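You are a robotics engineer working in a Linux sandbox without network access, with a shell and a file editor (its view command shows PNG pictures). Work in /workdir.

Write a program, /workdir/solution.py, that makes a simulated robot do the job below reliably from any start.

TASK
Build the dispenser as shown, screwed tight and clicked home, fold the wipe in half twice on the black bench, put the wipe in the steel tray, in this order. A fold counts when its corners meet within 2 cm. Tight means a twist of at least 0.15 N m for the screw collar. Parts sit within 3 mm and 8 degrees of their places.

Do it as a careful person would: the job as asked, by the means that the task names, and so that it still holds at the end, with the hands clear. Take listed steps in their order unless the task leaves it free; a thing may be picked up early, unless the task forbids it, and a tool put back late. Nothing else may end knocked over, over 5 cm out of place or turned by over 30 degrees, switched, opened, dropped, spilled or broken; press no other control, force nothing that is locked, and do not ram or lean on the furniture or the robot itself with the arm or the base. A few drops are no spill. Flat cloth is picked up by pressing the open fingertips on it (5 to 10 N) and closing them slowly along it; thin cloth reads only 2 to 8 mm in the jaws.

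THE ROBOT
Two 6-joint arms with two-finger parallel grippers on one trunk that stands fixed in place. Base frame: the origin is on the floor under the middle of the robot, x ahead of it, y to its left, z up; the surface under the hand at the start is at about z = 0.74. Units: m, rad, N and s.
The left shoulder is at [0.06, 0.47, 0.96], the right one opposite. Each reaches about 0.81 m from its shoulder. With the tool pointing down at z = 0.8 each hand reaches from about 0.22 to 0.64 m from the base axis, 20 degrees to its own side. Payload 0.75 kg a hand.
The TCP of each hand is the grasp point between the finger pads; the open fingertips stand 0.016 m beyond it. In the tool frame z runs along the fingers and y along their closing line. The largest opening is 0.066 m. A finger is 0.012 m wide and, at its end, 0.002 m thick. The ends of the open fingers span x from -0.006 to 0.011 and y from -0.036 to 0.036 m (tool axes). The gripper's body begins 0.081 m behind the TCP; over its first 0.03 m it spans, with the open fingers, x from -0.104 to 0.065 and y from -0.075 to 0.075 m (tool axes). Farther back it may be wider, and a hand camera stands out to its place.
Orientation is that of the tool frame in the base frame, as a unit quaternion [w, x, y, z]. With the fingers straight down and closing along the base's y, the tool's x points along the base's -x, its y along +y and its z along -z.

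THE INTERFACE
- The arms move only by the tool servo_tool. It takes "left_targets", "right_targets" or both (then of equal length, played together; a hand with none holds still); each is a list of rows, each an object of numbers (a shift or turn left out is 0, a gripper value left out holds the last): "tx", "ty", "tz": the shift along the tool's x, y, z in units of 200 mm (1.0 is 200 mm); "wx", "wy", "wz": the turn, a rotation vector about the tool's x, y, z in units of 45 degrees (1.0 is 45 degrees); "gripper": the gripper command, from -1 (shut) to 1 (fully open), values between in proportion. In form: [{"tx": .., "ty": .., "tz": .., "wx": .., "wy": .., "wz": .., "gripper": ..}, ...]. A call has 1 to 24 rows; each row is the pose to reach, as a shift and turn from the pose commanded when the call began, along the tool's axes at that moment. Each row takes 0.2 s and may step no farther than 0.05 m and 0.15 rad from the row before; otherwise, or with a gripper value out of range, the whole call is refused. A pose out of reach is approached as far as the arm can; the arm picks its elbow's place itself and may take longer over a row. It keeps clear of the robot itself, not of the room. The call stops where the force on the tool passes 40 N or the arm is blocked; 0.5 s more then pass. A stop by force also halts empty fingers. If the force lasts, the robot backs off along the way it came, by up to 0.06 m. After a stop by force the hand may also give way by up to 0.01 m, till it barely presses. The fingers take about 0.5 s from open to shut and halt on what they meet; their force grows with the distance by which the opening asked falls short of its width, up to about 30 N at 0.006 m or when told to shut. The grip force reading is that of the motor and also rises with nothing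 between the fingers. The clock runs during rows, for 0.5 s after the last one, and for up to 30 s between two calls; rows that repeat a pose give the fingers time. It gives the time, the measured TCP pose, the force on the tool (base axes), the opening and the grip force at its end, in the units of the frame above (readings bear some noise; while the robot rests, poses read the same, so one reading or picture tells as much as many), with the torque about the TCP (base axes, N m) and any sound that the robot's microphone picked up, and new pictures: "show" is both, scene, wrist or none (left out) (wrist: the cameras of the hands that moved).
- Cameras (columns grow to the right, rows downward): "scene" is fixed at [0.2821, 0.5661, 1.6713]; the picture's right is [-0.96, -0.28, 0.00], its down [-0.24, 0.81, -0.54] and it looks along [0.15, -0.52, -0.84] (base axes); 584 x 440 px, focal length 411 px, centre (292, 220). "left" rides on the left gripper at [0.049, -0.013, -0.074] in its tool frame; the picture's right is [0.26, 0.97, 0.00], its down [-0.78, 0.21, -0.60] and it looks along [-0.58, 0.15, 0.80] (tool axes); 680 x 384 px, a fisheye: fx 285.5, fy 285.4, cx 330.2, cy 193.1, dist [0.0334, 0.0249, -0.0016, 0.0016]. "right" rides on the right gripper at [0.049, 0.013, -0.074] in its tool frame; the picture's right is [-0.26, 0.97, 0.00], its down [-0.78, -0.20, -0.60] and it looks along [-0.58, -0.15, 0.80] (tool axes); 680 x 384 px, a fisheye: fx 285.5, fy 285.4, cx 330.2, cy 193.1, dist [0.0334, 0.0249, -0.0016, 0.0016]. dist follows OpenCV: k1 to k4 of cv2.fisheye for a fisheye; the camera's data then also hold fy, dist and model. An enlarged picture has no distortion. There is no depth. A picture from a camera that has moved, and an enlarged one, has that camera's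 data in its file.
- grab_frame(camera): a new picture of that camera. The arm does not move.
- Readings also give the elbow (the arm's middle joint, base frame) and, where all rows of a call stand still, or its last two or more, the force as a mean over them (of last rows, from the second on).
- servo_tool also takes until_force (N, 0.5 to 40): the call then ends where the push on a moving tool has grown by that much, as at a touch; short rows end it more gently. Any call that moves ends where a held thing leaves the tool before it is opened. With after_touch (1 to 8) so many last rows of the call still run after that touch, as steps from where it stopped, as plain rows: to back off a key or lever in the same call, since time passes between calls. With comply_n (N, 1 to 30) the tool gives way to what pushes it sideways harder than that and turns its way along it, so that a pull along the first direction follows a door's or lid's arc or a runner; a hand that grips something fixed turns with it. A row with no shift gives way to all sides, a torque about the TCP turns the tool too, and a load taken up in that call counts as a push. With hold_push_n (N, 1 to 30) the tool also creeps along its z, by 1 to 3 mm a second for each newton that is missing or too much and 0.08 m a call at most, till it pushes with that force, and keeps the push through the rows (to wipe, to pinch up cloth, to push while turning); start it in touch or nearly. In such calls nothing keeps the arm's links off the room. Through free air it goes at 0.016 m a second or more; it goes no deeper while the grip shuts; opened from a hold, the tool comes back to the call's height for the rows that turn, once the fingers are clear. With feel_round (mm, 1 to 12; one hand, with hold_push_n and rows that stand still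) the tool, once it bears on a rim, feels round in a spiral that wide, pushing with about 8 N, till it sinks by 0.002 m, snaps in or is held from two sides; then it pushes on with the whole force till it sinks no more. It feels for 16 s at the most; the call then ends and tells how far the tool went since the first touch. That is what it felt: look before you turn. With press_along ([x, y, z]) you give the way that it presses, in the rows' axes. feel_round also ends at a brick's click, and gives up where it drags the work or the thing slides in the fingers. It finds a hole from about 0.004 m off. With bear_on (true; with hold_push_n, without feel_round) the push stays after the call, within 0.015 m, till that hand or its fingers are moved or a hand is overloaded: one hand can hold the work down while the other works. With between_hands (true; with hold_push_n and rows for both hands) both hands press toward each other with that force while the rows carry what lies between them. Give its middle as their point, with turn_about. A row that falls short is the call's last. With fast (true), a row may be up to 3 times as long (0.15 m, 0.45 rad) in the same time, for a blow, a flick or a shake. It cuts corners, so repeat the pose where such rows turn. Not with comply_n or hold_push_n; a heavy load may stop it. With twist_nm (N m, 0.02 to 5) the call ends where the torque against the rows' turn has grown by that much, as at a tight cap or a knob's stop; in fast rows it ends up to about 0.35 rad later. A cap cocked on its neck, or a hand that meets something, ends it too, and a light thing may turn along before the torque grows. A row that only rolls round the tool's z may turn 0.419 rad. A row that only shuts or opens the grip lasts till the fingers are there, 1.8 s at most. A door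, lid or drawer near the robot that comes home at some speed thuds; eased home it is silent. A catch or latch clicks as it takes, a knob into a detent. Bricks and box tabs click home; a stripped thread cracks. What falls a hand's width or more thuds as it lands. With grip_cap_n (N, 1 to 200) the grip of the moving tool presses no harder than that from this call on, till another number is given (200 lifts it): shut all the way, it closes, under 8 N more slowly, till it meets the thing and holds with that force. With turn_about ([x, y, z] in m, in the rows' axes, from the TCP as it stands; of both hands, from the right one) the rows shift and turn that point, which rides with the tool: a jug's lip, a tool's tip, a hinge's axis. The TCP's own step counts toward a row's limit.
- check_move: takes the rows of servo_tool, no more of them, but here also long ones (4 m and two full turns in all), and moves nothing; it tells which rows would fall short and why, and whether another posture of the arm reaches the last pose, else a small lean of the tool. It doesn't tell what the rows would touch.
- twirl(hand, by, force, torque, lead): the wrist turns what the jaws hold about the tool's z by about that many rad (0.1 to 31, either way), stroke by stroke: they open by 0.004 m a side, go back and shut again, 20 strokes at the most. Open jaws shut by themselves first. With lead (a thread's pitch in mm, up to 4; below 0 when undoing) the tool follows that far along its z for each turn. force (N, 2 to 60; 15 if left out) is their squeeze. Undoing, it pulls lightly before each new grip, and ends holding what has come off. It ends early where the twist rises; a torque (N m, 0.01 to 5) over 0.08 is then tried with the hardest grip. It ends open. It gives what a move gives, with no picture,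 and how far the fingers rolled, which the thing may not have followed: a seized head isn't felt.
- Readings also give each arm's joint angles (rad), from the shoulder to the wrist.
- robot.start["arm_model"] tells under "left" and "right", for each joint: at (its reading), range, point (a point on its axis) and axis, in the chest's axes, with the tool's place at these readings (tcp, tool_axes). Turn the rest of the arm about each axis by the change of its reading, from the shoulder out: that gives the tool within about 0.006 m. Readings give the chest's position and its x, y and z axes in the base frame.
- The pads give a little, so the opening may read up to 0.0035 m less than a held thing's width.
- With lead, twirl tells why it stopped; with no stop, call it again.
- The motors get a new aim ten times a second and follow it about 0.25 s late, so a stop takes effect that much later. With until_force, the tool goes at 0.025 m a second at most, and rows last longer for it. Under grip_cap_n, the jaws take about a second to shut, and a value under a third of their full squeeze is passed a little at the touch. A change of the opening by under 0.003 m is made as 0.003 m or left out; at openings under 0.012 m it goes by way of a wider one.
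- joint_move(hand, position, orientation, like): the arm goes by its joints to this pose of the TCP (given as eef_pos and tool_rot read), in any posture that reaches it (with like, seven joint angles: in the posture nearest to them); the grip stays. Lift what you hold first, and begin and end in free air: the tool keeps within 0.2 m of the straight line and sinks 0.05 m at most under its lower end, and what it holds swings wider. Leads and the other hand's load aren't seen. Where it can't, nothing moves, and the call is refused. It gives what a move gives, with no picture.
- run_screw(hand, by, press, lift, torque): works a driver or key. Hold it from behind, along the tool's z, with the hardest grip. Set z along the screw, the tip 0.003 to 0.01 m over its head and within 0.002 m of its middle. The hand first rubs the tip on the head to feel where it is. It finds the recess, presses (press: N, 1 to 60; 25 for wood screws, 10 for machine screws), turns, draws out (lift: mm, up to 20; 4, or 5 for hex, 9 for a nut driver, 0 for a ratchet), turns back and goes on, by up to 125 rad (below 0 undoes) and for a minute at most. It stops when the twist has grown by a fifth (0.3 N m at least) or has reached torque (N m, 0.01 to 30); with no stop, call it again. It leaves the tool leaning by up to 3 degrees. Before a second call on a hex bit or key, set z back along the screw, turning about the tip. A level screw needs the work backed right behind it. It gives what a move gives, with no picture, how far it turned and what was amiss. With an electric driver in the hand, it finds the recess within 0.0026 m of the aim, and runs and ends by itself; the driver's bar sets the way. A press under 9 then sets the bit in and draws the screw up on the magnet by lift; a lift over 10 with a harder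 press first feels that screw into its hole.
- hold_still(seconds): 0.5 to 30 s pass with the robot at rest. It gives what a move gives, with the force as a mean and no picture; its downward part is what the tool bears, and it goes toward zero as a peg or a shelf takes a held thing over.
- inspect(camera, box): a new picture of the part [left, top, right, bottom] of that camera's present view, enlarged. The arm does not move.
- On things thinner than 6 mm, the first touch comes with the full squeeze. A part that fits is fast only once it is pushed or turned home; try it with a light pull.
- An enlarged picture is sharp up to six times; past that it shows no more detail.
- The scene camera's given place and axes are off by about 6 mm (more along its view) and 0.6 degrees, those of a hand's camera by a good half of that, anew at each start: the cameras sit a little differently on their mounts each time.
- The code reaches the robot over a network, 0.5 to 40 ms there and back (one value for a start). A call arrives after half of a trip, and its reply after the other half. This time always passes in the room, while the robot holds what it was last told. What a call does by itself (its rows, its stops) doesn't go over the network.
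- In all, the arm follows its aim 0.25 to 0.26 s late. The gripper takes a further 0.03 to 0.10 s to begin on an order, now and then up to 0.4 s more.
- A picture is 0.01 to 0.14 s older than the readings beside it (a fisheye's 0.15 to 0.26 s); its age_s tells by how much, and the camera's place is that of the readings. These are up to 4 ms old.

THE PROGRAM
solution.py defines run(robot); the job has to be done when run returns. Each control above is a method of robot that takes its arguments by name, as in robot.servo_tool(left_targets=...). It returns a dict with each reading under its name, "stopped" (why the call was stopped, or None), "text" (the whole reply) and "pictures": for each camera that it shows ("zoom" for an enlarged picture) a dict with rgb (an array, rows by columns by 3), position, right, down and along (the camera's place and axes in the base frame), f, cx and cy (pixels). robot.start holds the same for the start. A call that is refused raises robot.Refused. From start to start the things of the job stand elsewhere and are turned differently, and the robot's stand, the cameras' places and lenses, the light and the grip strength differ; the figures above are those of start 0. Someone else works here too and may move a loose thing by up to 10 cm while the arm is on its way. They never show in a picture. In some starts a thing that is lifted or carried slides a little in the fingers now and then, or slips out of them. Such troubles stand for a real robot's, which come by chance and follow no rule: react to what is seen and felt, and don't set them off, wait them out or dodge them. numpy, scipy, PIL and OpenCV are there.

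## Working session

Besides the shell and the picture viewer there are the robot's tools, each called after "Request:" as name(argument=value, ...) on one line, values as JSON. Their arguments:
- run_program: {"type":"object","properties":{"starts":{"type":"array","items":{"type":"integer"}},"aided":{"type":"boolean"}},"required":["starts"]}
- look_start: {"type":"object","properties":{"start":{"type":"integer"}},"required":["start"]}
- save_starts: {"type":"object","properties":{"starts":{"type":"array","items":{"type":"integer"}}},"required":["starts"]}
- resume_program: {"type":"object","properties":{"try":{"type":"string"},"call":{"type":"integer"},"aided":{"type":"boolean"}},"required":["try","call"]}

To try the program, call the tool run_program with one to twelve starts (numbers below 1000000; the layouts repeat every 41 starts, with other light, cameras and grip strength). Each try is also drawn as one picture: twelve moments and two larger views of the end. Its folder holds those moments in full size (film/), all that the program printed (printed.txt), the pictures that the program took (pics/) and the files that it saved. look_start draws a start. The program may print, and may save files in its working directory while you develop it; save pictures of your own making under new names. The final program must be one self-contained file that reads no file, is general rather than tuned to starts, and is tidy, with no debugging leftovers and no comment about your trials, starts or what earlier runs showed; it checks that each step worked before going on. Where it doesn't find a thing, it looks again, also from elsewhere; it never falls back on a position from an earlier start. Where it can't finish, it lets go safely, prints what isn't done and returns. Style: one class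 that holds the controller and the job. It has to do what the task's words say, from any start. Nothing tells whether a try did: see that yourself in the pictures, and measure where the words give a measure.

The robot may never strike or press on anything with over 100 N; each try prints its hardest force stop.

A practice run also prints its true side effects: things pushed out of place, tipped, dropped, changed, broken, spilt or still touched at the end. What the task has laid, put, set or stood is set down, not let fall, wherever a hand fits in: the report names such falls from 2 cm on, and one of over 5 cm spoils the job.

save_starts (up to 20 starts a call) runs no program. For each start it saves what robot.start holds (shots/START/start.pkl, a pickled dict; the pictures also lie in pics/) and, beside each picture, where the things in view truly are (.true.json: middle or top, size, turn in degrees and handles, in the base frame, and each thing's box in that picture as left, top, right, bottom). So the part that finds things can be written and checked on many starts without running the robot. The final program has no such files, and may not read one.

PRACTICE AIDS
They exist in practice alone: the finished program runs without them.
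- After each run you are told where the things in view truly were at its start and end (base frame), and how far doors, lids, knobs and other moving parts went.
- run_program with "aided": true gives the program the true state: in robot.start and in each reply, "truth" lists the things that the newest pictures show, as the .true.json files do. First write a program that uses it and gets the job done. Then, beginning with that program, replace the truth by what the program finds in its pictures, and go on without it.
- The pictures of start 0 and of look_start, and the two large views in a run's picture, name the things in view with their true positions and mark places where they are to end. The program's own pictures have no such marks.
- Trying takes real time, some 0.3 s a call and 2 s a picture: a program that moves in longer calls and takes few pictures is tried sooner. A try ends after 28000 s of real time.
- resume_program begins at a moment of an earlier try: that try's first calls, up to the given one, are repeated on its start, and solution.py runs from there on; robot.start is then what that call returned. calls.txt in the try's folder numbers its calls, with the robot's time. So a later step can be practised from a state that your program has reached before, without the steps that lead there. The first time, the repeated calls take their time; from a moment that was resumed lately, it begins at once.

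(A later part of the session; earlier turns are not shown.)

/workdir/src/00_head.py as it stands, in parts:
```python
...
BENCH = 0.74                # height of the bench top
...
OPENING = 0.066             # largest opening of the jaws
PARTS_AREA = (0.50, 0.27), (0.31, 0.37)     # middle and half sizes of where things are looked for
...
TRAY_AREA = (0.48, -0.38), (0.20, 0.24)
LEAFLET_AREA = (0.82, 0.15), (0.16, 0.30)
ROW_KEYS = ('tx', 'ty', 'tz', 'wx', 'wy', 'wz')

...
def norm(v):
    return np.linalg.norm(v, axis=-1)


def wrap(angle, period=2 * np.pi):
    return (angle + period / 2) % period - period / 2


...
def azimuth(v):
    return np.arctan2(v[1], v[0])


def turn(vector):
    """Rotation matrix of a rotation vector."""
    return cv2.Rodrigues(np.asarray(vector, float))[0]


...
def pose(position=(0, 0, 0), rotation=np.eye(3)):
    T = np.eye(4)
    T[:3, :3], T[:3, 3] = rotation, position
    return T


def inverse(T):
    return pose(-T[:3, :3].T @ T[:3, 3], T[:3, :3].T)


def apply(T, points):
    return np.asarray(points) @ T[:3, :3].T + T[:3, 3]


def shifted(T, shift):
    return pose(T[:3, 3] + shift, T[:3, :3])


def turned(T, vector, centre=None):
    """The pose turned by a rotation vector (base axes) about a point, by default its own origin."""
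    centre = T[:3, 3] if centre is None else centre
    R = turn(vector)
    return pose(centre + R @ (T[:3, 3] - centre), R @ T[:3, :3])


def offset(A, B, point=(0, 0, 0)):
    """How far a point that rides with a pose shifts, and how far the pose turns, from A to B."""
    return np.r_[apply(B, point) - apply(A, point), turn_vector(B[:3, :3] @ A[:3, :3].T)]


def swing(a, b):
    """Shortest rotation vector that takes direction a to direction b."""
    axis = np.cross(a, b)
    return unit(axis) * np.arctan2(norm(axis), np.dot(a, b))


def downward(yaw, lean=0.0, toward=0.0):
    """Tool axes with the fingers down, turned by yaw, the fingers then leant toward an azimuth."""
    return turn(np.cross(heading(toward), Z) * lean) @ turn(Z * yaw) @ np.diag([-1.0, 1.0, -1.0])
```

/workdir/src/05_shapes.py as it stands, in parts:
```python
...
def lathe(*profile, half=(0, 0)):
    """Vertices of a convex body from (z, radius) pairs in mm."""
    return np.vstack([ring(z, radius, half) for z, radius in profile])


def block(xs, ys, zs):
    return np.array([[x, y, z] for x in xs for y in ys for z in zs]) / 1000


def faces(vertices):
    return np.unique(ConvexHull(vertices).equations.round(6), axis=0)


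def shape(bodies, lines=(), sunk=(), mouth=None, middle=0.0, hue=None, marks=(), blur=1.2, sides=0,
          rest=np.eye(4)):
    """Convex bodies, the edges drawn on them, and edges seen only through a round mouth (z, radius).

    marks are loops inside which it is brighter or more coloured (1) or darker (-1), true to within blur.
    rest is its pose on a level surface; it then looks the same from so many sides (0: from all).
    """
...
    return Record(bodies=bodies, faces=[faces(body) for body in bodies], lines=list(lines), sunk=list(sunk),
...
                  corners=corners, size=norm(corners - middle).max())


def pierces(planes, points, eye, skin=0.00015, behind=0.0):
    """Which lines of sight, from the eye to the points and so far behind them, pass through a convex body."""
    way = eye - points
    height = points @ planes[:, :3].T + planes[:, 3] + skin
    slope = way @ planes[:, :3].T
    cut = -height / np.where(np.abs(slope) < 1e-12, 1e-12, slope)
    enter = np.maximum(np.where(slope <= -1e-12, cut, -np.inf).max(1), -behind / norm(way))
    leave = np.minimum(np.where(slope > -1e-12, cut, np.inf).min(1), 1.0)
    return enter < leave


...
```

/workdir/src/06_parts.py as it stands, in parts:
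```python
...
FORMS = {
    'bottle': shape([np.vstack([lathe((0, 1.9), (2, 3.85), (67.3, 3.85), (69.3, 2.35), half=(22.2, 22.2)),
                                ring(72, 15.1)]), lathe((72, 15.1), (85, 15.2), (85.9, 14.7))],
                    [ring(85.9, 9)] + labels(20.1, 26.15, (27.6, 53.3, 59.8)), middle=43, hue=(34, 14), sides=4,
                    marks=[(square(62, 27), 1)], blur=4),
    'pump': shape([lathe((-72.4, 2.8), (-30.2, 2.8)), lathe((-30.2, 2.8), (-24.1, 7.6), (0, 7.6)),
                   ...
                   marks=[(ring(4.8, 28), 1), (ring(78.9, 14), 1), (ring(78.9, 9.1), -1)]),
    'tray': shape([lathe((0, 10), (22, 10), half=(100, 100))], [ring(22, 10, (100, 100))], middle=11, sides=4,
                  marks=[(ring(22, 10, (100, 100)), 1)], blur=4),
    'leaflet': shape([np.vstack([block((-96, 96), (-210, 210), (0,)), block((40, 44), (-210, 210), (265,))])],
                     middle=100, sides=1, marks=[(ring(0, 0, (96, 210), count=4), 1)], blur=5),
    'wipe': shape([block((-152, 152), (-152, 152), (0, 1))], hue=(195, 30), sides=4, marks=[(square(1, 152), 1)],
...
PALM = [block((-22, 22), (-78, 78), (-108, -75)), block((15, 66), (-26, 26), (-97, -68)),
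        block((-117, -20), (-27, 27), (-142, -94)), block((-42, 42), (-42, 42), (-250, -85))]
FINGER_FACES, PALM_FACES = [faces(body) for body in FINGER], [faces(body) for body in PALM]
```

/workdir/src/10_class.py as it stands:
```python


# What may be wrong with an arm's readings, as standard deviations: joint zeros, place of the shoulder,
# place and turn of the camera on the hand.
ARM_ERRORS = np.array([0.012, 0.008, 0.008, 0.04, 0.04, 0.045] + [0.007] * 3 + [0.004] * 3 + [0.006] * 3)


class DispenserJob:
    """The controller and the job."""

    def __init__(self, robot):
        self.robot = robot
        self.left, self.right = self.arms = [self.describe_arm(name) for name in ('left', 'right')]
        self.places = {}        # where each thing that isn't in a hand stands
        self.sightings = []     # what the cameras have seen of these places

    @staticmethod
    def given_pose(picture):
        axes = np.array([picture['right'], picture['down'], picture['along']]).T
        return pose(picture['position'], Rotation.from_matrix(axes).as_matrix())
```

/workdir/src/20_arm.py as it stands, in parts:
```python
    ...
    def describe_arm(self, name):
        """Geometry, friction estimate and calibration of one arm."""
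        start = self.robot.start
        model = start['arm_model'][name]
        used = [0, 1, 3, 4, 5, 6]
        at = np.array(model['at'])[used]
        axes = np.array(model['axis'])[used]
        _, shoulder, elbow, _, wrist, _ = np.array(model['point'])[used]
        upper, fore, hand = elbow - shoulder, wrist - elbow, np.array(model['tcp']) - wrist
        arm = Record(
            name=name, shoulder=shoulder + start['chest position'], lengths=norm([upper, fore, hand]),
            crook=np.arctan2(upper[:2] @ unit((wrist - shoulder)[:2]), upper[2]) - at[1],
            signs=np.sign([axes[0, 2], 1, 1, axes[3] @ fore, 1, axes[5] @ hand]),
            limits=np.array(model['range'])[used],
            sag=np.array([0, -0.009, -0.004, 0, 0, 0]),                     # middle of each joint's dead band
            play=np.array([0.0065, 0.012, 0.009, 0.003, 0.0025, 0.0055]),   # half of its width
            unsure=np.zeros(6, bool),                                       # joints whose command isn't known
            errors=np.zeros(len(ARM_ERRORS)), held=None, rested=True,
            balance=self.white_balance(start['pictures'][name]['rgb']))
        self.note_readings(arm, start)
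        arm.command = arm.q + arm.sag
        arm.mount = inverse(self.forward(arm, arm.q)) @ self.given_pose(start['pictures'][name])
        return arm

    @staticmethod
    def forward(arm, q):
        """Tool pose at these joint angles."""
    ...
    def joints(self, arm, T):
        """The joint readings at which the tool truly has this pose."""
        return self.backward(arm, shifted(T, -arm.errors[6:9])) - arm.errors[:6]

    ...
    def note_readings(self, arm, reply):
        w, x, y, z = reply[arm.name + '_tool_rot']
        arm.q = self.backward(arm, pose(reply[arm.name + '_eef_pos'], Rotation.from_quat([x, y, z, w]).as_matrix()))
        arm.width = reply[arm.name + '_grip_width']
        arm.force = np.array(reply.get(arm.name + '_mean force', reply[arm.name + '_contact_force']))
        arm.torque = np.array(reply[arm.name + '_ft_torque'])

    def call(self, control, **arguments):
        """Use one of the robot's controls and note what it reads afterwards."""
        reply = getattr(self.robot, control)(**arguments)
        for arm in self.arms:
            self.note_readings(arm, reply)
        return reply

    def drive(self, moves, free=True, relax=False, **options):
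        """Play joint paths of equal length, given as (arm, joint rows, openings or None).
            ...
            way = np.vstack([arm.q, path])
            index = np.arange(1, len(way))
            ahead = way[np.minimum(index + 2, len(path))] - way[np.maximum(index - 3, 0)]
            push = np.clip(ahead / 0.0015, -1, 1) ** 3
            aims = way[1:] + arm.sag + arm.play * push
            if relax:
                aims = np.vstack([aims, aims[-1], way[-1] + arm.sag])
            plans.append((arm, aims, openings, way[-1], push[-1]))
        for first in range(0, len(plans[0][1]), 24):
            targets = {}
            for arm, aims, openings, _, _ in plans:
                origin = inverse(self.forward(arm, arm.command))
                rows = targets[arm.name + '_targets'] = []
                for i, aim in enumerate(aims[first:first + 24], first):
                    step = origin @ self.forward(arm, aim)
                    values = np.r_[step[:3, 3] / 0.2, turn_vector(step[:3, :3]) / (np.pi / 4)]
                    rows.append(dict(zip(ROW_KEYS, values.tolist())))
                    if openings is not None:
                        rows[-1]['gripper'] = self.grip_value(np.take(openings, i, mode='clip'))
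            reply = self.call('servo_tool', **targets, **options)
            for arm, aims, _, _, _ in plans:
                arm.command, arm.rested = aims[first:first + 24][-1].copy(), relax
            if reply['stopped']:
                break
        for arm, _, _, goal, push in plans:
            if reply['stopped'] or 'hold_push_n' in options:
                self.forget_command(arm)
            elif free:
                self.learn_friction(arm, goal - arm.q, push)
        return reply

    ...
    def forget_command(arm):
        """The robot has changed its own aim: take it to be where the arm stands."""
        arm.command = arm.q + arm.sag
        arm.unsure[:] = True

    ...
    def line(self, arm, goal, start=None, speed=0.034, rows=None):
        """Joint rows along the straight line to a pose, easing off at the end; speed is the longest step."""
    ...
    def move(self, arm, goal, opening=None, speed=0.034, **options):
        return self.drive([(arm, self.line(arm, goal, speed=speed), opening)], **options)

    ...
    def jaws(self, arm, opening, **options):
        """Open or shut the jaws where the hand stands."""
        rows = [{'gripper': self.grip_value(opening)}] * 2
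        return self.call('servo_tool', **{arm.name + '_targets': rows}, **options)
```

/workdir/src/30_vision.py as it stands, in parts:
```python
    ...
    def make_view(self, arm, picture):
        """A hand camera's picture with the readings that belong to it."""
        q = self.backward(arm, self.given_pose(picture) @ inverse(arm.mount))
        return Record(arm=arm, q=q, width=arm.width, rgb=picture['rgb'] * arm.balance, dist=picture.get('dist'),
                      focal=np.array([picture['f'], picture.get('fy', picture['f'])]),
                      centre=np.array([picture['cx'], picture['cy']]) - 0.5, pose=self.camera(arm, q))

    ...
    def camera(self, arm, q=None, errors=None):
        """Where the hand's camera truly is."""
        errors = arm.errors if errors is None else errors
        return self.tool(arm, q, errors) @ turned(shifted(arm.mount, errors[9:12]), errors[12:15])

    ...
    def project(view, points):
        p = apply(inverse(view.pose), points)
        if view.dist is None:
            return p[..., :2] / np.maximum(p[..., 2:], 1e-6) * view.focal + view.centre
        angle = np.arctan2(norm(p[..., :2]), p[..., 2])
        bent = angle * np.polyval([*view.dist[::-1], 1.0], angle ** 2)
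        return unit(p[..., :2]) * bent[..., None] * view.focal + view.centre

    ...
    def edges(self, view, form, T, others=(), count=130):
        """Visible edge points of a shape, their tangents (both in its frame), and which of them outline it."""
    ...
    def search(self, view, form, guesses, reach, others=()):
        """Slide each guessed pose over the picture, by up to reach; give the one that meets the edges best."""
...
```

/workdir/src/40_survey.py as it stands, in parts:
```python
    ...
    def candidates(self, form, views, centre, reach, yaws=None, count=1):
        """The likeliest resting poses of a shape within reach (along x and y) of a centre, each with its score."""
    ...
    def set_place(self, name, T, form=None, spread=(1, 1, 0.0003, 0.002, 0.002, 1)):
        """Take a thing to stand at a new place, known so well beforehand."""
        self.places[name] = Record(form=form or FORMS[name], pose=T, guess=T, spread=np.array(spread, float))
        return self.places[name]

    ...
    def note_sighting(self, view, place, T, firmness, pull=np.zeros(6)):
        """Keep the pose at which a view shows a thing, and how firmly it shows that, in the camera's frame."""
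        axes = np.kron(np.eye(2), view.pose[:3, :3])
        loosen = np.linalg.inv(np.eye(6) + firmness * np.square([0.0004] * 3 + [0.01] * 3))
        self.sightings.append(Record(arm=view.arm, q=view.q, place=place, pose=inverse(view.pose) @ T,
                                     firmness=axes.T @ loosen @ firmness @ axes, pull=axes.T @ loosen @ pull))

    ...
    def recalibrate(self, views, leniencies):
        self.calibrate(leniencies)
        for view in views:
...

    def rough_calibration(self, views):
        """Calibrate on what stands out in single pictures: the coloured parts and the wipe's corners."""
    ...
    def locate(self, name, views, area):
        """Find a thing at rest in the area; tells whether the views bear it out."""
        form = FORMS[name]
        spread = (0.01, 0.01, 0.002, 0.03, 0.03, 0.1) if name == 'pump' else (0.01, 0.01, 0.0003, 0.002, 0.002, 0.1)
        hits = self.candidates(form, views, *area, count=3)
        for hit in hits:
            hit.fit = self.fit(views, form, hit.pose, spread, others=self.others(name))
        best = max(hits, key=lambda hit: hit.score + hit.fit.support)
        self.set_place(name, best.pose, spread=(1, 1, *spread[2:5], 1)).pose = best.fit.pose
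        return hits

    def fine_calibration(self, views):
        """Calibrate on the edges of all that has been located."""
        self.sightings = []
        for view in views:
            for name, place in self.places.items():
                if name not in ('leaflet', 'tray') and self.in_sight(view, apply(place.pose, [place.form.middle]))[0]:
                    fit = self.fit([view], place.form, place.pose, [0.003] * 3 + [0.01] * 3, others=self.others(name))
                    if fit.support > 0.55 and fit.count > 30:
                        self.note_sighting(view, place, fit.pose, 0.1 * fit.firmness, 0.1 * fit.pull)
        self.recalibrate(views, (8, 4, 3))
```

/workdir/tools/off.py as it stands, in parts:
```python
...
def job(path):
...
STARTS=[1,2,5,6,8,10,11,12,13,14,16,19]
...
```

View /workdir/tmp/b.png

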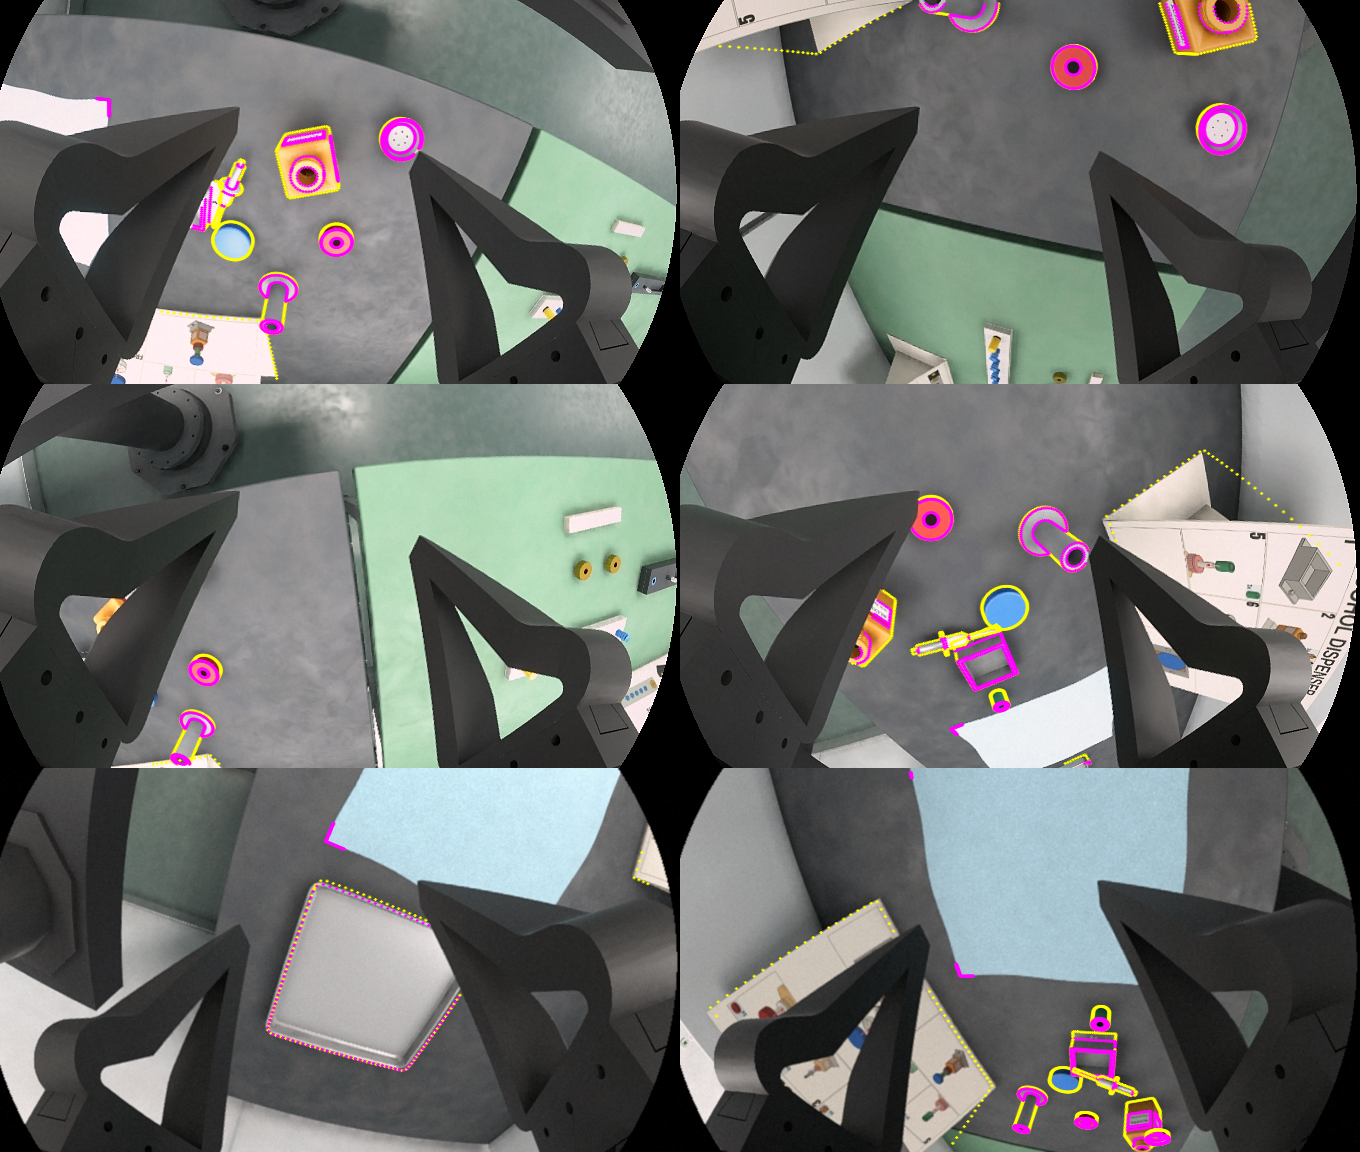

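```bash
cd /workdir && python - <<'E'
s=open('src/05_shapes.py').read()
s=s.replace("def shape(",'''def surface_points(vertices, spacing):
    """Points spread over a convex body."""
    points = []
    for a, b, c in vertices[ConvexHull(vertices).simplices]:
        count = int(max(norm(b - a), norm(c - a)) / spacing) + 1
        points += [a + ((b - a) * i + (c - a) * k) / count for i in range(count + 1) for k in range(count + 1 - i)]
    return np.array(points)[np.unique(np.round(np.array(points) / spacing), axis=0, return_index=True)[1]]


def shape(''')
a=s.index("    corners, middle =");b=s.index("def pierces")
s=s[:a]+'''    corners, middle = np.vstack([*bodies, *lines]), Z * middle / 1000
    size = norm(corners - middle).max()
    skin = np.vstack([surface_points(body, max(0.004, size / 14)) for body in bodies] or lines)
    return Record(bodies=bodies, faces=[faces(body) for body in bodies], lines=list(lines), sunk=list(sunk),
                  mouth=mouth, middle=middle, hue=hue, marks=marks, blur=blur / 1000, sides=sides, rest=rest,
                  corners=corners, size=size, skin=skin)


'''+s[b:]
open('src/05_shapes.py','w').write(s)
s=open('src/06_parts.py').read()
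s=s.replace("block((40, 44), (-210, 210), (265,))","block((-2, 2), (-210, 210), (265,))").replace("middle=100, sides=1","middle=100, sides=2").replace("lathe((0, 10), (22, 10), half=(100, 100))","lathe((0, 6), (22, 10), half=(100, 100))")
s=s.replace("FINGER_FACES, PALM","PAD = np.array([0.0035, 0, 0.012])       # middle of the gripping ends of the fingers\nFINGER_FACES, PALM")
s=s.rstrip()+'''
ROBOT_STAND = surface_points(block((120, 185), (-620, 620), (740, 835)), 0.02)

# The dispenser from the bottom up. Heights along the part's axis: where it is gripped; then, over the origin of the
# part it is aimed at, where it ends and where it first meets the work. span is the diameter at the grip.
STEPS = {
    'bottle': Record(grip=0.078, span=0.030, onto='nest', seat=0.0016, entry=0.0215, push=0),
    'pump': Record(grip=0.019, span=0.0124, onto='bottle', seat=0.086, entry=0.1585, push=0),
    'collar': Record(grip=0.007, span=0.041, onto='pump', seat=-0.005, entry=0.0405, push=0),
    'sleeve': Record(grip=0.014, span=0.022, onto='pump', seat=0.004, entry=0.0405, push=0),
    'dish': Record(grip=0.014, span=0.047, onto='pump', seat=0.0337, entry=0.0405, push=26),
    'cover': Record(grip=0.007, span=0.054, onto='dish', seat=0.007, entry=0.020, push=26),
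}


'''
open('src/06_parts.py','w').write(s)
s=open('src/10_class.py').read()
s=s.replace("0.04, 0.04, 0.045]","0.05, 0.04, 0.055]").replace("\n\n\nclass Disp","\nSTIFFNESS = np.array([43, 265, 227, 10, 37, 10.4])     # of the joints, N m per rad\n\n\nclass Unfinished(Exception):\n    \"\"\"A step of the job can't be done.\"\"\"\n\n\nclass Disp")
open('src/10_class.py','w').write(s)
s=open('src/20_arm.py').read()
s=s.replace("""        for first in range(0, len(plans[0][1]), 24):""","""        jumps = [offset(self.forward(arm, arm.command), self.forward(arm, aims[0])) for arm, aims, *_ in plans]
        lead = np.linspace(0, 1, int(max(max(norm(j[:3]) / 0.04, norm(j[3:]) / 0.13) for j in jumps)) + 2)[1:-1, None]
        plans = [(arm, np.vstack([arm.command + lead * (aims[0] - arm.command), aims]), *rest) for arm, aims, *rest in plans]
        sounds = ''
        for first in range(0, len(plans[0][1]), 24):""")
s=s.replace("""            if reply['stopped']:
                break
""","""            if reply['stopped']:
                break
""").replace("        sounds = ''\n","")
s=s.replace("""            self.note_readings(arm, reply)
        return reply""","""            self.note_readings(arm, reply)
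        return reply""")
s=s.replace("arm.command, arm.rested = aims[first:first + 24][-1].copy(), relax","arm.command, arm.rested = aims[first:first + 24][-1].copy(), False")
s+='''
    def press(self, arm, force, point=PAD):
        """Bear straight down on what the tool touches: each joint is aimed ahead as far as its share needs."""
        sinking = np.array([offset(self.tool(arm), self.tool(arm, arm.q - n), point)[2] for n in 1e-4 * np.eye(6)]) * 1e4
        loads = np.r_[np.linspace(0, force, int(force / 4) + 2)[1:], force]
        return self.drive([(arm, arm.q + np.outer(loads, sinking / STIFFNESS), None)], free=False)

    def ease(self, arm):
        """Let the arm stand without pushing."""
        return self.drive([(arm, [arm.q], None)], free=False)
'''
open('src/20_arm.py','w').write(s)
s=open('src/30_vision.py').read()
s=s.replace("    @staticmethod\n    def white_balance",'''    def look(self, arm, points=None):
        """A picture from the resting hand, enlarged round these points if any are given."""
        if not arm.rested:
            self.call('hold_still', seconds=0.5)
            arm.rested = True
        if points is None:
            return self.make_view(arm, self.robot.grab_frame(camera=arm.name)['pictures'][arm.name])
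        whole = self.imagine(arm, self.tool(arm))
        limit = np.array(whole.rgb.shape[1::-1])
        pixels = np.clip(self.project(whole, points), 0, limit)
        half = np.clip(np.ptp(pixels, axis=0).max() / 2 + 18, 56, limit[1] / 2)
        middle = np.clip((pixels.min(0) + pixels.max(0)) / 2, half, limit - half)
        reply = self.robot.inspect(camera=arm.name, box=np.r_[middle - half, middle + half].round().tolist())
        return self.make_view(arm, reply['pictures']['zoom'])

    def imagine(self, arm, T):
        """The geometry of the view that the hand would have at this pose."""
        q = self.joints(arm, T)
        return Record(**{**vars(arm.lens), 'q': q, 'width': arm.width, 'pose': self.camera(arm, q)})

    @staticmethod
    def white_balance''')
open('src/30_vision.py','w').write(s)
s=open('src/20_arm.py').read()
s=s.replace("        return arm\n","        arm.lens = self.make_view(arm, start['pictures'][name])\n        return arm\n",1)
open('src/20_arm.py','w').write(s)
s=open('src/40_survey.py').read()
a=s.index("        hits = self.candidates(form, views, *area, count=3)");b=s.index("    def fine_calibration")
s=s[:a]+'''        others = self.others(name)
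        best = Record(merit=0.75, pose=None)
        for hit in self.candidates(form, views, *area, count=4):
            middle = apply(hit.pose, form.middle)
            if 2 * hit.score + 0.9 > best.merit and not any(depth_in(other, T, middle) > -0.004 for other, T in others):
                fit = self.fit(views, form, hit.pose, spread, others=others)
                merit = 2 * hit.score + fit.support * fit.count / (fit.count + 60)
                if merit > best.merit:
                    best = Record(merit=merit, guess=hit.pose, pose=fit.pose)
        if best.pose is not None:
            self.set_place(name, best.guess, spread=(1, 1, *spread[2:5], 1)).pose = best.pose
        self.merit = best.merit
        return best.pose is not None

'''+s[b:]
s+='''
    def tour(self, arm, stations):
        """Pictures from a number of stations over the bench."""
        views = []
        for *position, yaw, lean, toward in stations:
            self.travel(arm, pose(position, downward(yaw, lean, toward)), OPENING)
            views.append(self.look(arm))
        return views

    def survey(self):
        """Calibrate both arms and find everything on the bench."""
        left, right = self.arms
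        self.park(right)
        near = self.tour(left, STATIONS['left'])
        self.park(left)
        far = self.tour(right, STATIONS['right'])
        self.park(right)
        self.interpret(near, far)

    def interpret(self, near, far):
        self.rough_calibration(near + far)
        self.locate('leaflet', near + far, LEAFLET_AREA)
        for group in (('bottle', 'collar', 'sleeve', 'cover'), ('stand', 'nest', 'dish', 'pump')):
            for name in group:
                self.places.pop(name, None)
                self.locate(name, near, PARTS_AREA)
            self.fine_calibration(near + far)
        self.locate('tray', far, TRAY_AREA)

    def park(self, arm):
        self.travel(arm, pose((0.35, arm.shoulder[1], 0.98), downward(0)), OPENING)
'''
open('src/40_survey.py','w').write(s)
s=open('src/05_shapes.py').read()
s=s.replace("def pierces(",'''def depth_in(form, T, point):
    """How deep a point lies inside a shape at this pose; below zero it is outside."""
    local = np.r_[apply(inverse(T), point), 1]
    return max((-(planes @ local).max() for planes in form.faces), default=-1.0)


def pierces(''')
open('src/05_shapes.py','w').write(s)
s=open('src/00_head.py').read()
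s=s.replace("ROW_KEYS =",'''STATIONS = {    # where the hands look from: x, y, z, yaw, lean and the azimuth of the lean
    'left': [(0.36, 0.24, 0.98, 0.0, 0.2, 3.1), (0.42, 0.12, 0.97, 0.9, 0.3, -1.6), (0.52, 0.32, 0.96, 1.3, 0.35, -0.3),
             (0.55, 0.46, 0.97, 0.1, 0.2, 3.1), (0.34, 0.50, 0.97, -0.4, 0.35, 2.8), (0.33, 0.35, 0.96, -1.6, 0.25, 1.6),
             (0.56, 0.33, 0.95, -2.1, 0.35, 0.3), (0.47, 0.13, 0.98, -0.6, 0.1, -0.6), (0.44, 0.38, 0.98, 0.0, 0.1, 3.1)],
    'right': [(0.42, -0.35, 0.98, -0.9, 0.2, 2.2), (0.42, -0.42, 0.98, 0.6, 0.25, -2.2),
              (0.52, -0.22, 0.97, 1.7, 0.3, -0.5), (0.36, -0.12, 1.0, 1.2, 0.25, -2.4),
              (0.40, -0.06, 1.0, 0.0, 0.15, 2.5), (0.50, -0.05, 0.96, -1.2, 0.35, 1.2)]}
ROW_KEYS =''')
open('src/00_head.py','w').write(s)
E
cat > src/50_plan.py <<'E'

    # ------------------------------------------------------------------ keeping clear

    def obstacles(self, *spared):
        """Points on all that stands on the bench, but for the named things."""
        return np.vstack([ROBOT_STAND] + [apply(T, form.skin) for form, T in self.others(*spared) if form.bodies])

    @staticmethod
    def clearance(T, opening, cloud, held=None):
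        """Least room between the points and a hand at this pose, with what it holds; the palm keeps 8 mm more."""
        local = apply(inverse(T), cloud)
        local = local[norm(local + Z * 0.07) < 0.21]
        beside = local[norm(local + Z * 0.03) < 0.11]
        beside[:, 1] = np.abs(beside[:, 1]) - opening / 2
        tests = [(planes, local, 0.008) for planes in PALM_FACES] + [(planes, beside, 0) for planes in FINGER_FACES]
        rooms = [(points @ planes[:, :3].T + planes[:, 3]).max(1).min() - more for planes, points, more in tests if len(points)]
        if held and len(local):
            inside, corners = apply(inverse(held.pose), local), held.form.corners
            rooms.append(np.maximum(corners.min(0) - inside, inside - corners.max(0)).max(1).min())
            rooms.append(apply(T @ held.pose, corners)[:, 2].min() - BENCH)
        return min(0.04, apply(T, np.vstack(PALM))[:, 2].min() - BENCH - 0.008, *rooms)

    def travel(self, arm, goal, opening=None):
        """Go to a pose in free air, over what stands in the way."""
        start, cloud = self.tool(arm), self.obstacles()
        width = arm.width if opening is None else max(arm.width, opening)
        wanted = min(0.02, *[self.clearance(T, width, cloud, arm.held) - 0.003 for T in (start, goal)])
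        top = max(start[2, 3], goal[2, 3])
        detours = [[]] + [[shifted(T, Z * (top + rise - T[2, 3]) - X * back * (T[0, 3] > 0.45)) for T in (start, goal)]
                          for rise, back in ((0, 0), (0.04, 0), (0.08, 0), (0.04, 0.06), (0.12, 0), (0.12, 0.08))]
        best = (-np.inf, None)
        for detour in detours:
            stops = [start] + [T for T in detour if min(norm((T - end)[:3, 3]) for end in (start, goal)) > 0.004] + [goal]
            path = np.vstack([self.line(arm, b, a) for a, b in zip(stops, stops[1:])])
            poses = [self.tool(arm, q) for q in path]
            room = min(self.clearance(T, width, cloud, arm.held) - 0.05 * max(0, self.strain(arm, T) - 1.2) for T in poses)
            if room > best[0]:
                best = (room, path)
            if room >= wanted:
                break
        return self.drive([(arm, best[1], opening)], relax=True)

    def effort(self, arm, T, opening, cloud, rise):
        """Cost of coming down to a pose from so far above it; infinite if the arm can't or would hit something."""
        above = shifted(T, Z * rise)
        strain = max(self.strain(arm, T), self.strain(arm, above))
        if strain >= 1:
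            return np.inf
        room = min(self.clearance(shifted(T, Z * up), opening, cloud) for up in (0, 0.012, rise))
        return np.inf if room < 0.0005 else 2 * strain ** 2 + 0.005 / room

    # ------------------------------------------------------------------ choosing grasps

    @staticmethod
    def grasp(name, roll, pitch):
        """The tool's pose in a part's frame: across its diameter, pitched away from its axis."""
        R = turn(Z * roll) @ turn(Y * pitch) @ downward(0)
        return pose(Z * STEPS[name].grip - R @ PAD, R)

    @staticmethod
    def off_bench(T, opening):
        """The pose, raised if the fingertips would come too near the bench."""
        tips = apply(T, block((-1, 9), (-500 * opening - 2, 500 * opening + 2), (16,)))
        return shifted(T, Z * max(0, BENCH + 0.003 - tips[:, 2].min()))

    def plan_transfer(self, arm, name, source, targets, rise):
        """The best way to take a part from its pose to one of the target poses, or None."""
        opening = min(OPENING, STEPS[name].span + 0.014)
        cloud, round_part = self.obstacles(name), name != 'bottle'
        level = azimuth(source[2, :3]) if abs(source[2, 2]) < 0.98 else 0.0
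        rolls = np.arange(24) * np.pi / 12
        options = []
        for pitch in np.radians(np.arange(-150, 151, 10)):
            for roll in level + rolls:
                T = self.off_bench(source @ self.grasp(name, roll, pitch), opening)
                if T[2, 2] < -0.6 and abs(T[2, 1]) < 0.3 and self.strain(arm, T) < 1:
                    twist = abs(self.joints(arm, T)[5] - arm.q[5])
                    options.append((1.5 * pitch ** 2 + np.arccos(-T[2, 2]) ** 2 + 3 * T[2, 1] ** 2 + 0.04 * twist, roll, pitch, T))
        best, ends = Record(cost=np.inf), {}
        for cost, roll, pitch, T in sorted(options, key=lambda option: option[0]):
            if cost < best.cost:
                cost += self.effort(arm, T, opening, cloud, 0.07)
            if cost >= best.cost:
                continue
            key = (0.0 if round_part else roll, pitch)
            if key not in ends:
                poses = [target @ self.grasp(name, *key) for target in targets]
                ends[key] = [(self.effort(arm, end, opening, cloud, rise), end) for end in poses if end[2, 2] < -0.3]
            for effort, end in ends[key]:
                total = cost + effort + 0.04 * np.abs(self.joints(arm, end) - self.joints(arm, T))[3:].sum()
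                if total < best.cost:
                    best = Record(cost=total, start=T, end=end, pitch=pitch, opening=opening)
        return best if best.cost < np.inf else None
E
cat > src/60_build.py <<'E'

    # ------------------------------------------------------------------ close looks

    def sight(self, arm, name, reach=0.012):
        """Take an enlarged look at a thing; gives its pose as seen from here, or None if it isn't at its place."""
        place = self.places[name]
        view = self.look(arm, apply(place.pose, place.form.corners))
        others = self.others(name) + ([(arm.held.form, self.tool(arm) @ arm.held.pose)] if arm.held else [])
        start = self.search(view, place.form, [place.pose], reach, others)
        spread = np.minimum(np.hypot(place.spread, [0, 0, 0.001, 0.004, 0.004, 0]), [0.01] * 3 + [0.1] * 3)
        fit = self.fit([view], place.form, place.pose, spread, start, others=others)
        self.trace('sight ' + name, view, place.form, fit, place.pose, others)
        if fit.support < 0.5:
            return None
        seen = inverse(view.pose) @ fit.pose
        if norm(offset(place.pose, fit.pose, place.form.middle)[:3]) > 0.004:
            place = self.set_place(name, shifted(fit.pose, Z * (place.guess - fit.pose)[2, 3]), place.form, place.spread)
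        self.note_sighting(view, place, fit.pose, 0.1 * fit.firmness, 0.1 * fit.pull)
        self.recalibrate([view], (6, 3))
        return view.pose @ seen

    def viewpoint(self, arm, name, rotation):
        """A tool pose with these axes from which much of a thing is seen, past the fingers and what they hold."""
        place, cloud = self.places[name], self.obstacles()
        middle, best = apply(place.pose, place.form.middle), (-np.inf, None)
        for spot in [(x, y, z) for z in (0.09, 0.13, 0.17) for y in (-0.008, -0.05, 0.04) for x in (0.002, 0.022)]:
            T = pose(middle - rotation @ spot, rotation)
            others = self.others(name) + ([(arm.held.form, T @ arm.held.pose)] if arm.held else [])
            merit = np.log(len(self.edges(self.imagine(arm, T), place.form, place.pose, others).points) + 1) - 3 * norm(spot)
            merit -= 200 * max(0, 0.015 - self.clearance(T, arm.width, cloud, arm.held)) + 5 * max(0, self.strain(arm, T) - 0.9)
            if merit > best[0]:
                best = (merit, T)
        return best[1]

    def check_held(self, arm):
        """Measure how the part sits in the fingers; tells whether it is still there."""
        held, tool = arm.held, self.tool(arm)
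        if abs(arm.width - STEPS[held.name].span) > 0.006:
            return False
        view = self.look(arm, apply(tool @ held.pose, held.form.corners))
        tool = self.tool(arm, view.q)
        guess = tool @ held.pose
        pivots = [turned(guess, tool[:3, 1] * angle, apply(tool, PAD)) for angle in (0, -0.08, 0.08, -0.16, 0.16)]
        start = self.search(view, held.form, pivots, 0.008)
        fit = self.fit([view], held.form, guess, (0.004, 0.002, 0.004, 0.03, 0.15, 0.05), start, tool[:3, :3])
        self.trace('held ' + held.name, view, held.form, fit, guess)
        if fit.support > 0.45:
            held.pose = inverse(tool) @ fit.pose
        return True

    # ------------------------------------------------------------------ handling parts

    def seats(self, name):
        """The poses in which a part may end."""
        step = STEPS[name]
        base = self.places[step.onto].pose
        turns = azimuth(base[:, 0]) + np.arange(4) * np.pi / 2 if name == 'bottle' else np.arange(24) * np.pi / 12
        return [pose(base[:3, 3] + Z * step.seat, turn(Z * angle)) for angle in turns]

    def pick(self, arm, name, targets, rise):
        """Take a part off the bench so that it can be brought to one of the targets; gives the plan."""
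        step, source = STEPS[name], self.places[name].pose
        plan = self.plan_transfer(arm, name, source, targets, rise)
        self.note('plan', name, plan and (plan.cost, plan.pitch, self.joints(arm, plan.start), self.joints(arm, plan.end)))
        self.travel(arm, self.viewpoint(arm, name, plan.start[:3, :3]), OPENING)
        seen = self.sight(arm, name)
        point = Z * step.grip
        goal = shifted(turned(plan.start, swing(source[:3, 2], seen[:3, 2]), apply(source, point)), offset(source, seen, point)[:3])
        goal = self.off_bench(goal, plan.opening)
        self.travel(arm, shifted(goal, Z * 0.032), plan.opening)
        self.move(arm, shifted(goal, Z * 0.018), speed=0.01)
        self.move(arm, goal, speed=0.01, relax=True)
        self.note('at grasp', offset(goal, self.tool(arm), PAD))
        self.jaws(arm, 0, grip_cap_n=200)
        self.note('gripped', arm.width, offset(goal, self.tool(arm), PAD))
        arm.held = Record(name=name, form=FORMS[name], pose=inverse(self.tool(arm)) @ seen)
        arm.held.pose[1, 3] -= apply(arm.held.pose, point)[1]
        del self.places[name]
        self.move(arm, shifted(goal, Z * 0.035), speed=0.015)
        return plan

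    def tool_for(self, arm, rotation, origin, yaw=None):
        """The tool pose, with axes near these, that holds the part upright at this place."""
        part = rotation @ arm.held.pose[:3, :3]
        part = turn(swing(part[:, 2], Z)) @ part
        if yaw is not None:
            part = turn(Z * wrap(yaw - azimuth(part[:, 0]), np.pi / 2)) @ part
        return pose(origin, part) @ inverse(arm.held.pose)

    def insert(self, arm, name, plan):
        """Bring the held part down onto its seat; gives how far above the seat it has stopped."""
        step, rotation = STEPS[name], plan.end[:3, :3]
        self.travel(arm, self.viewpoint(arm, step.onto, rotation))
        base = self.sight(arm, step.onto, 0.006)
        top = apply(base, Z * self.places[step.onto].form.corners[:, 2].max())
        seat = np.r_[top[:2], base[2, 3] + step.seat]
        yaw = azimuth(base[:, 0]) if name == 'bottle' else None
        depth = step.entry - step.seat
        self.travel(arm, self.tool_for(arm, rotation, seat + Z * (depth + 0.016), yaw))
        self.check_held(arm)
        goal = self.tool_for(arm, rotation, seat, yaw)
        nose = apply(arm.held.pose, Z * arm.held.form.corners[:, 2].min())
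        for gap in (0.009, 0.005, 0.0025):
            self.move(arm, shifted(goal, Z * (depth + gap)), speed=0.006)
            self.note('over', gap, offset(shifted(goal, Z * (depth + gap)), self.tool(arm), nose))
        self.probe(name, 'over')
        reply = self.move(arm, shifted(goal, -Z * 0.002), speed=0.003 if depth < 0.05 else 0.005, free=False)
        self.note('down', reply['stopped'], offset(goal, self.tool(arm), nose), arm.force)
        self.probe(name, 'down')
        return seat, goal

    def let_go(self, arm, opening):
        self.ease(arm)
        self.jaws(arm, opening)
        arm.held = None

    def fit_part(self, name):
        arm, step = self.left, STEPS[name]
        plan = self.pick(arm, name, self.seats(name), step.entry - step.seat + 0.016)
        seat, goal = self.insert(arm, name, plan)
        if step.push:
            for force in (10, 18, 26):
                reply = self.press(arm, force)
                self.note('press', force, reply['stopped'], offset(goal, self.tool(arm), PAD), arm.force)
                self.probe(name, 'pressed')
        part = self.tool(arm) @ arm.held.pose
        if name == 'collar':
            reply = self.call('twirl', hand='left', by=25, force=15, torque=0.25, lead=3)
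            self.forget_command(arm)
            self.note('twirl', reply['text'], offset(goal, self.tool(arm), PAD))
        self.let_go(arm, plan.opening)
        self.move(arm, shifted(self.tool(arm), Z * 0.05), speed=0.015)
        self.set_place(name, pose(seat, turn(Z * azimuth(part[:, 0]))), spread=(1, 1, 0.005, 0.03, 0.03, 1))
        self.travel(arm, self.viewpoint(arm, name, self.tool(arm)[:3, :3]), OPENING)
        self.sight(arm, name, 0.008)
        self.probe(name, 'done')

    def note(self, *words):
        pass

    def trace(self, *words):
        pass

    def probe(self, *words):
        pass
E
cat > dev/util.py <<'E'
import pickle,time,traceback
np.set_printoptions(precision=4,suppress=True,linewidth=200)
NAMES=dict(bottle='dispenser bottle',pump='dispenser pump',sleeve='travel lock sleeve',collar='screw collar',dish='pump dish',cover='dust cover',wipe='wipe',tray='steel tray',stand='pump stand')
KNOWN=('clock','left_','right_','chest','stops so far','left joints allow','right joints allow')
class Dev(DispenserJob):
    n=0;calls=0;clock=0;snaps=True
    def __init__(self,robot):
        DispenserJob.__init__(self,robot);self.scene0={k:v for k,v in robot.start['pictures']['scene'].items() if k!='rgb'}
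    def call(self,control,**a):
        r=DispenserJob.call(self,control,**a);self.clock=r['clock'];self.calls+=1
        x=[l for l in r['text'].split('\n') if l and not l.startswith(KNOWN)]
        if x:self.note('  !!',control,' | '.join(x))
        return r
    def look(self,*a,**k):
        self.calls+=1;return DispenserJob.look(self,*a,**k)
    def note(self,*w):
        def f(x):
            if isinstance(x,np.ndarray) and x.dtype.kind=='f':return str(np.round(x*1000,1) if abs(x).max()<0.3 else np.round(x,3))
            if isinstance(x,float):return '%.4f'%x
            if isinstance(x,(tuple,list)):return '('+' '.join(map(f,x))+')'
            return str(x)
        open('log.txt','a').write('%d %.0fs '%(self.calls,self.clock)+' '.join(map(f,w))+'\n')
    def trace(self,tag,view,form,fit,guess,others=()):
        self.note(tag,'sup %.2f n %d'%(fit.support,fit.count),offset(guess,fit.pose,form.middle),'at',apply(fit.pose,form.middle),'#%d'%self.n)
        im=view.rgb[...,::-1].clip(0,255).astype(np.uint8).copy();e=self.edges(view,form,fit.pose,others)
        for p in self.project(view,apply(fit.pose,e.points)):cv2.circle(im,tuple(np.round(p*16).astype(int).tolist()),22,(255,0,255),-1,cv2.LINE_AA,4)
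        cv2.imwrite('t%02d_%s.jpg'%(self.n,tag.replace(' ','_')),im)
        pickle.dump(dict(view={**vars(view),'arm':view.arm.name,'smooth':None,'rgb':cv2.imencode('.jpg',view.rgb.clip(0,255).astype(np.uint8),[1,96])[1]},errors=view.arm.errors.copy(),guess=guess,fit=vars(fit),others=[([k for k in FORMS if FORMS[k] is f][0],T) for f,T in others]),open('t%02d.pkl'%self.n,'wb'));self.n+=1
    def snap(self,tag,c,size):
        sc=self.scene0;C=self.given_pose(sc);self.calls+=1
        d=apply(inverse(C),c);u=np.clip(sc['cx']+sc['f']*d[0]/d[2],20,564);v=np.clip(sc['cy']+sc['f']*d[1]/d[2],20,420);h=size/d[2]*sc['f']
        r=self.robot.inspect(camera='scene',box=[float(x) for x in(max(0,u-h*1.33),max(0,v-h),min(584,u+h*1.33),min(440,v+h))])
        cv2.imwrite('t%02d_%s.jpg'%(self.n,tag),r['pictures']['zoom']['rgb'][...,::-1]);self.n+=1
        return {k:t for t in r.get('truth',[]) for k in NAMES if NAMES[k]==t['name']}
    def probe(self,name,tag):
        if not self.snaps:return
        T=self.snap(name+'_'+tag,self.places['nest'].pose[:3,3]+Z*0.085,0.075)
        if 'bottle' in T:
            b=np.array(T['bottle']['centre']);self.note('TRUTH',name,tag,'bottle',b,T['bottle']['tilt'],T['bottle']['yaw'],*[(k,np.array(T[k]['centre'])-b,T[k]['tilt'],T[k]['yaw']) for k in STEPS if k in T and k!='bottle' and norm((T[k]['centre']-b)[:2])<0.03],'#%d'%(self.n-1))
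    def save(self,tag):
        keep={k:v for k,v in vars(self).items() if k!='robot'}
        class P(pickle.Pickler):
            def persistent_id(s,o):
                if isinstance(o,Record):
                    for k in FORMS:
                        if FORMS[k] is o:return k
        P(open('state_%s.pkl'%tag,'wb')).dump(keep);self.note('SAVED',tag)
    @classmethod
    def load(cls,robot,data):
        import io
        class U(pickle.Unpickler):
            def persistent_load(s,k):return FORMS[k]
        j=cls.__new__(cls);vars(j).update(U(io.BytesIO(data)).load());j.robot=robot;return j
E
cat > dev/asm1.py <<'E'
def run(robot):
    j=Dev(robot)
    try:
        j.survey();j.note('errors',j.left.errors,j.right.errors,list(j.places));j.save('survey')
        for name in STEPS:j.fit_part(name);j.save(name)
    except Exception:j.note(traceback.format_exc());print(traceback.format_exc()[-300:])
E
python tools/build.py util asm1
cat > tmp/s2.py <<'E'
import sys;sys.path.insert(0,'tools')
from off import *
for s in (list(map(int,sys.argv[1:])) or STARTS):
    j,V,T=survey(s);t0=time.time();o=[];f=j.locate
    def loc(n,*a):r=f(n,*a);o.append('%s %.2f'%(n,j.merit));return r
    j.locate=loc;j.interpret([v for v in V if v.arm is j.left],[v for v in V if v.arm is j.right])
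    print(s,'%.0fs'%(time.time()-t0),*o,'BAD',[n for n in T if T[n] and n!='wipe' and (n not in j.places or norm((apply(j.places[n].pose,FORMS[n].middle)-T[n]['centre'])[:2])>.015)])
    pickle.dump(dict(errors=[a.errors for a in j.arms],places={n:p.pose for n,p in j.places.items()}),open(f'tmp/world{s}.pkl','wb'))
E
cat > tmp/p1.py <<'E'
import sys;sys.path.insert(0,'tools')
from off import *
np.set_printoptions(precision=2)
for s in (list(map(int,sys.argv[1:])) or STARTS):
    j=job(f'runs/010_start{s}/start.pkl');W=pickle.load(open(f'tmp/world{s}.pkl','rb'));L=j.left
    for a,e in zip(j.arms,W['errors']):a.errors[:]=e
    for n,T in W['places'].items():j.set_place(n,T,FORMS[n.split()[0]])
    o=[]
    for n,st in STEPS.items():
        t0=time.time();seats=j.seats(n);p=j.plan_transfer(L,n,j.places[n].pose,seats,st.entry-st.seat+.016)
        o.append('%s %s %.1fs'%(n,p and '%.1f p%.0f'%(p.cost,np.degrees(p.pitch)),time.time()-t0));j.set_place(n,seats[0])
    print(s,' | '.join(o))
E
export OMP_NUM_THREADS=1 OPENBLAS_NUM_THREADS=1; (python tmp/s2.py 1 2 5 6 8 10 > tmp/o1.txt &  python tmp/s2.py 11 12 13 14 16 19 > tmp/o2.txt; wait); cat tmp/o1.txt tmp/o2.txt; python tmp/p1.py
```

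```text
1 24s leaflet 1.12 bottle 1.75 collar 1.95 sleeve 1.67 cover 1.87 stand 1.74 nest 1.44 dish 1.78 pump 1.46 tray 1.94 BAD []
2 24s leaflet 1.24 bottle 1.97 collar 1.80 sleeve 1.91 cover 1.59 stand 1.82 nest 1.40 dish 1.82 pump 1.40 tray 1.96 BAD []
5 23s leaflet 1.00 bottle 1.89 collar 1.69 sleeve 1.67 cover 1.46 stand 1.84 nest 1.42 dish 1.87 pump 1.51 tray 1.77 BAD []
6 27s leaflet 1.25 bottle 1.78 collar 1.79 sleeve 1.76 cover 1.61 stand 1.83 nest 1.42 dish 1.89 pump 1.36 tray 1.91 BAD []
8 25s leaflet 1.15 bottle 1.91 collar 2.06 sleeve 1.64 cover 1.59 stand 1.59 nest 1.22 dish 1.52 pump 1.43 tray 1.93 BAD []
10 25s leaflet 0.98 bottle 1.79 collar 1.81 sleeve 1.51 cover 1.78 stand 1.53 nest 1.16 dish 1.68 pump 1.23 tray 1.83 BAD []
11 24s leaflet 1.15 bottle 1.62 collar 1.70 sleeve 1.48 cover 1.61 stand 1.70 nest 1.19 dish 1.45 pump 1.37 tray 1.81 BAD []
12 23s leaflet 1.15 bottle 1.97 collar 1.92 sleeve 1.49 cover 1.69 stand 1.83 nest 1.45 dish 1.76 pump 1.41 tray 2.02 BAD []
13 23s leaflet 1.17 bottle 1.88 collar 1.64 sleeve 1.66 cover 1.79 stand 1.81 nest 1.43 dish 1.94 pump 1.47 tray 1.85 BAD []
14 27s leaflet 1.27 bottle 1.77 collar 1.92 sleeve 1.63 cover 1.50 stand 1.75 nest 1.28 dish 1.71 pump 1.26 tray 1.74 BAD []
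16 26s leaflet 1.22 bottle 1.97 collar 2.14 sleeve 1.86 cover 1.69 stand 1.90 nest 1.37 dish 1.89 pump 1.36 tray 1.96 BAD []
19 25s leaflet 1.32 bottle 2.07 collar 2.17 sleeve 1.68 cover 1.83 stand 1.85 nest 1.42 dish 1.74 pump 1.58 tray 1.82 BAD []
1 bottle 0.3 p0 0.7s | pump None 0.2s | collar 1.5 p-20 0.9s | sleeve 1.4 p0 1.9s | dish 0.5 p0 0.9s | cover 0.9 p10 1.4s
2 bottle 0.3 p0 0.7s | pump 3.5 p-70 0.2s | collar 4.1 p-40 0.2s | sleeve 1.5 p0 1.7s | dish 0.7 p10 1.0s | cover 3.5 p-40 0.1s
5 bottle 0.4 p0 0.6s | pump None 0.3s | collar 1.0 p0 1.1s | sleeve 1.2 p0 1.6s | dish 0.7 p-10 0.7s | cover 0.8 p0 0.8s
6 bottle 0.4 p-10 0.6s | pump 2.8 p40 0.4s | collar 0.9 p-10 1.0s | sleeve 4.4 p-40 0.5s | dish 0.7 p10 0.5s | cover 4.3 p30 0.9s
8 bottle 0.3 p0 0.5s | pump None 0.1s | collar 0.8 p10 1.1s | sleeve 2.2 p20 1.0s | dish 0.9 p-10 0.8s | cover 0.9 p10 1.3s
10 bottle 0.4 p10 0.6s | pump 3.1 p50 0.5s | collar 0.9 p-10 1.2s | sleeve 2.5 p30 1.0s | dish 0.7 p10 1.1s | cover 1.1 p10 1.3s
11 bottle 0.3 p0 0.7s | pump 2.3 p30 0.5s | collar 0.9 p10 0.9s | sleeve 1.1 p0 1.4s | dish 0.6 p-10 1.1s | cover 0.9 p0 1.3s
12 bottle 0.3 p0 0.6s | pump 2.4 p-40 0.5s | collar 0.7 p10 0.8s | sleeve 2.6 p30 0.7s | dish 0.5 p0 0.7s | cover 0.8 p10 1.0s
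13 bottle 0.5 p-10 0.5s | pump None 0.1s | collar 1.1 p-20 0.5s | sleeve 1.7 p10 0.9s | dish 0.8 p20 0.8s | cover 1.1 p20 1.0s
14 bottle 0.3 p0 0.6s | pump None 0.1s | collar 2.1 p-20 0.7s | sleeve 1.1 p0 1.1s | dish 1.0 p-20 1.0s | cover 0.9 p-10 0.7s
16 bottle 1.0 p-20 0.2s | pump 2.1 p40 0.4s | collar 0.8 p10 1.2s | sleeve 2.3 p-10 0.9s | dish 0.5 p10 0.9s | cover None 0.1s
19 bottle 0.3 p0 0.6s | pump 2.1 p40 0.4s | collar 0.7 p0 1.1s | sleeve 3.9 p-30 0.5s | dish 1.8 p-20 1.1s | cover 2.8 p-20 0.4s
```

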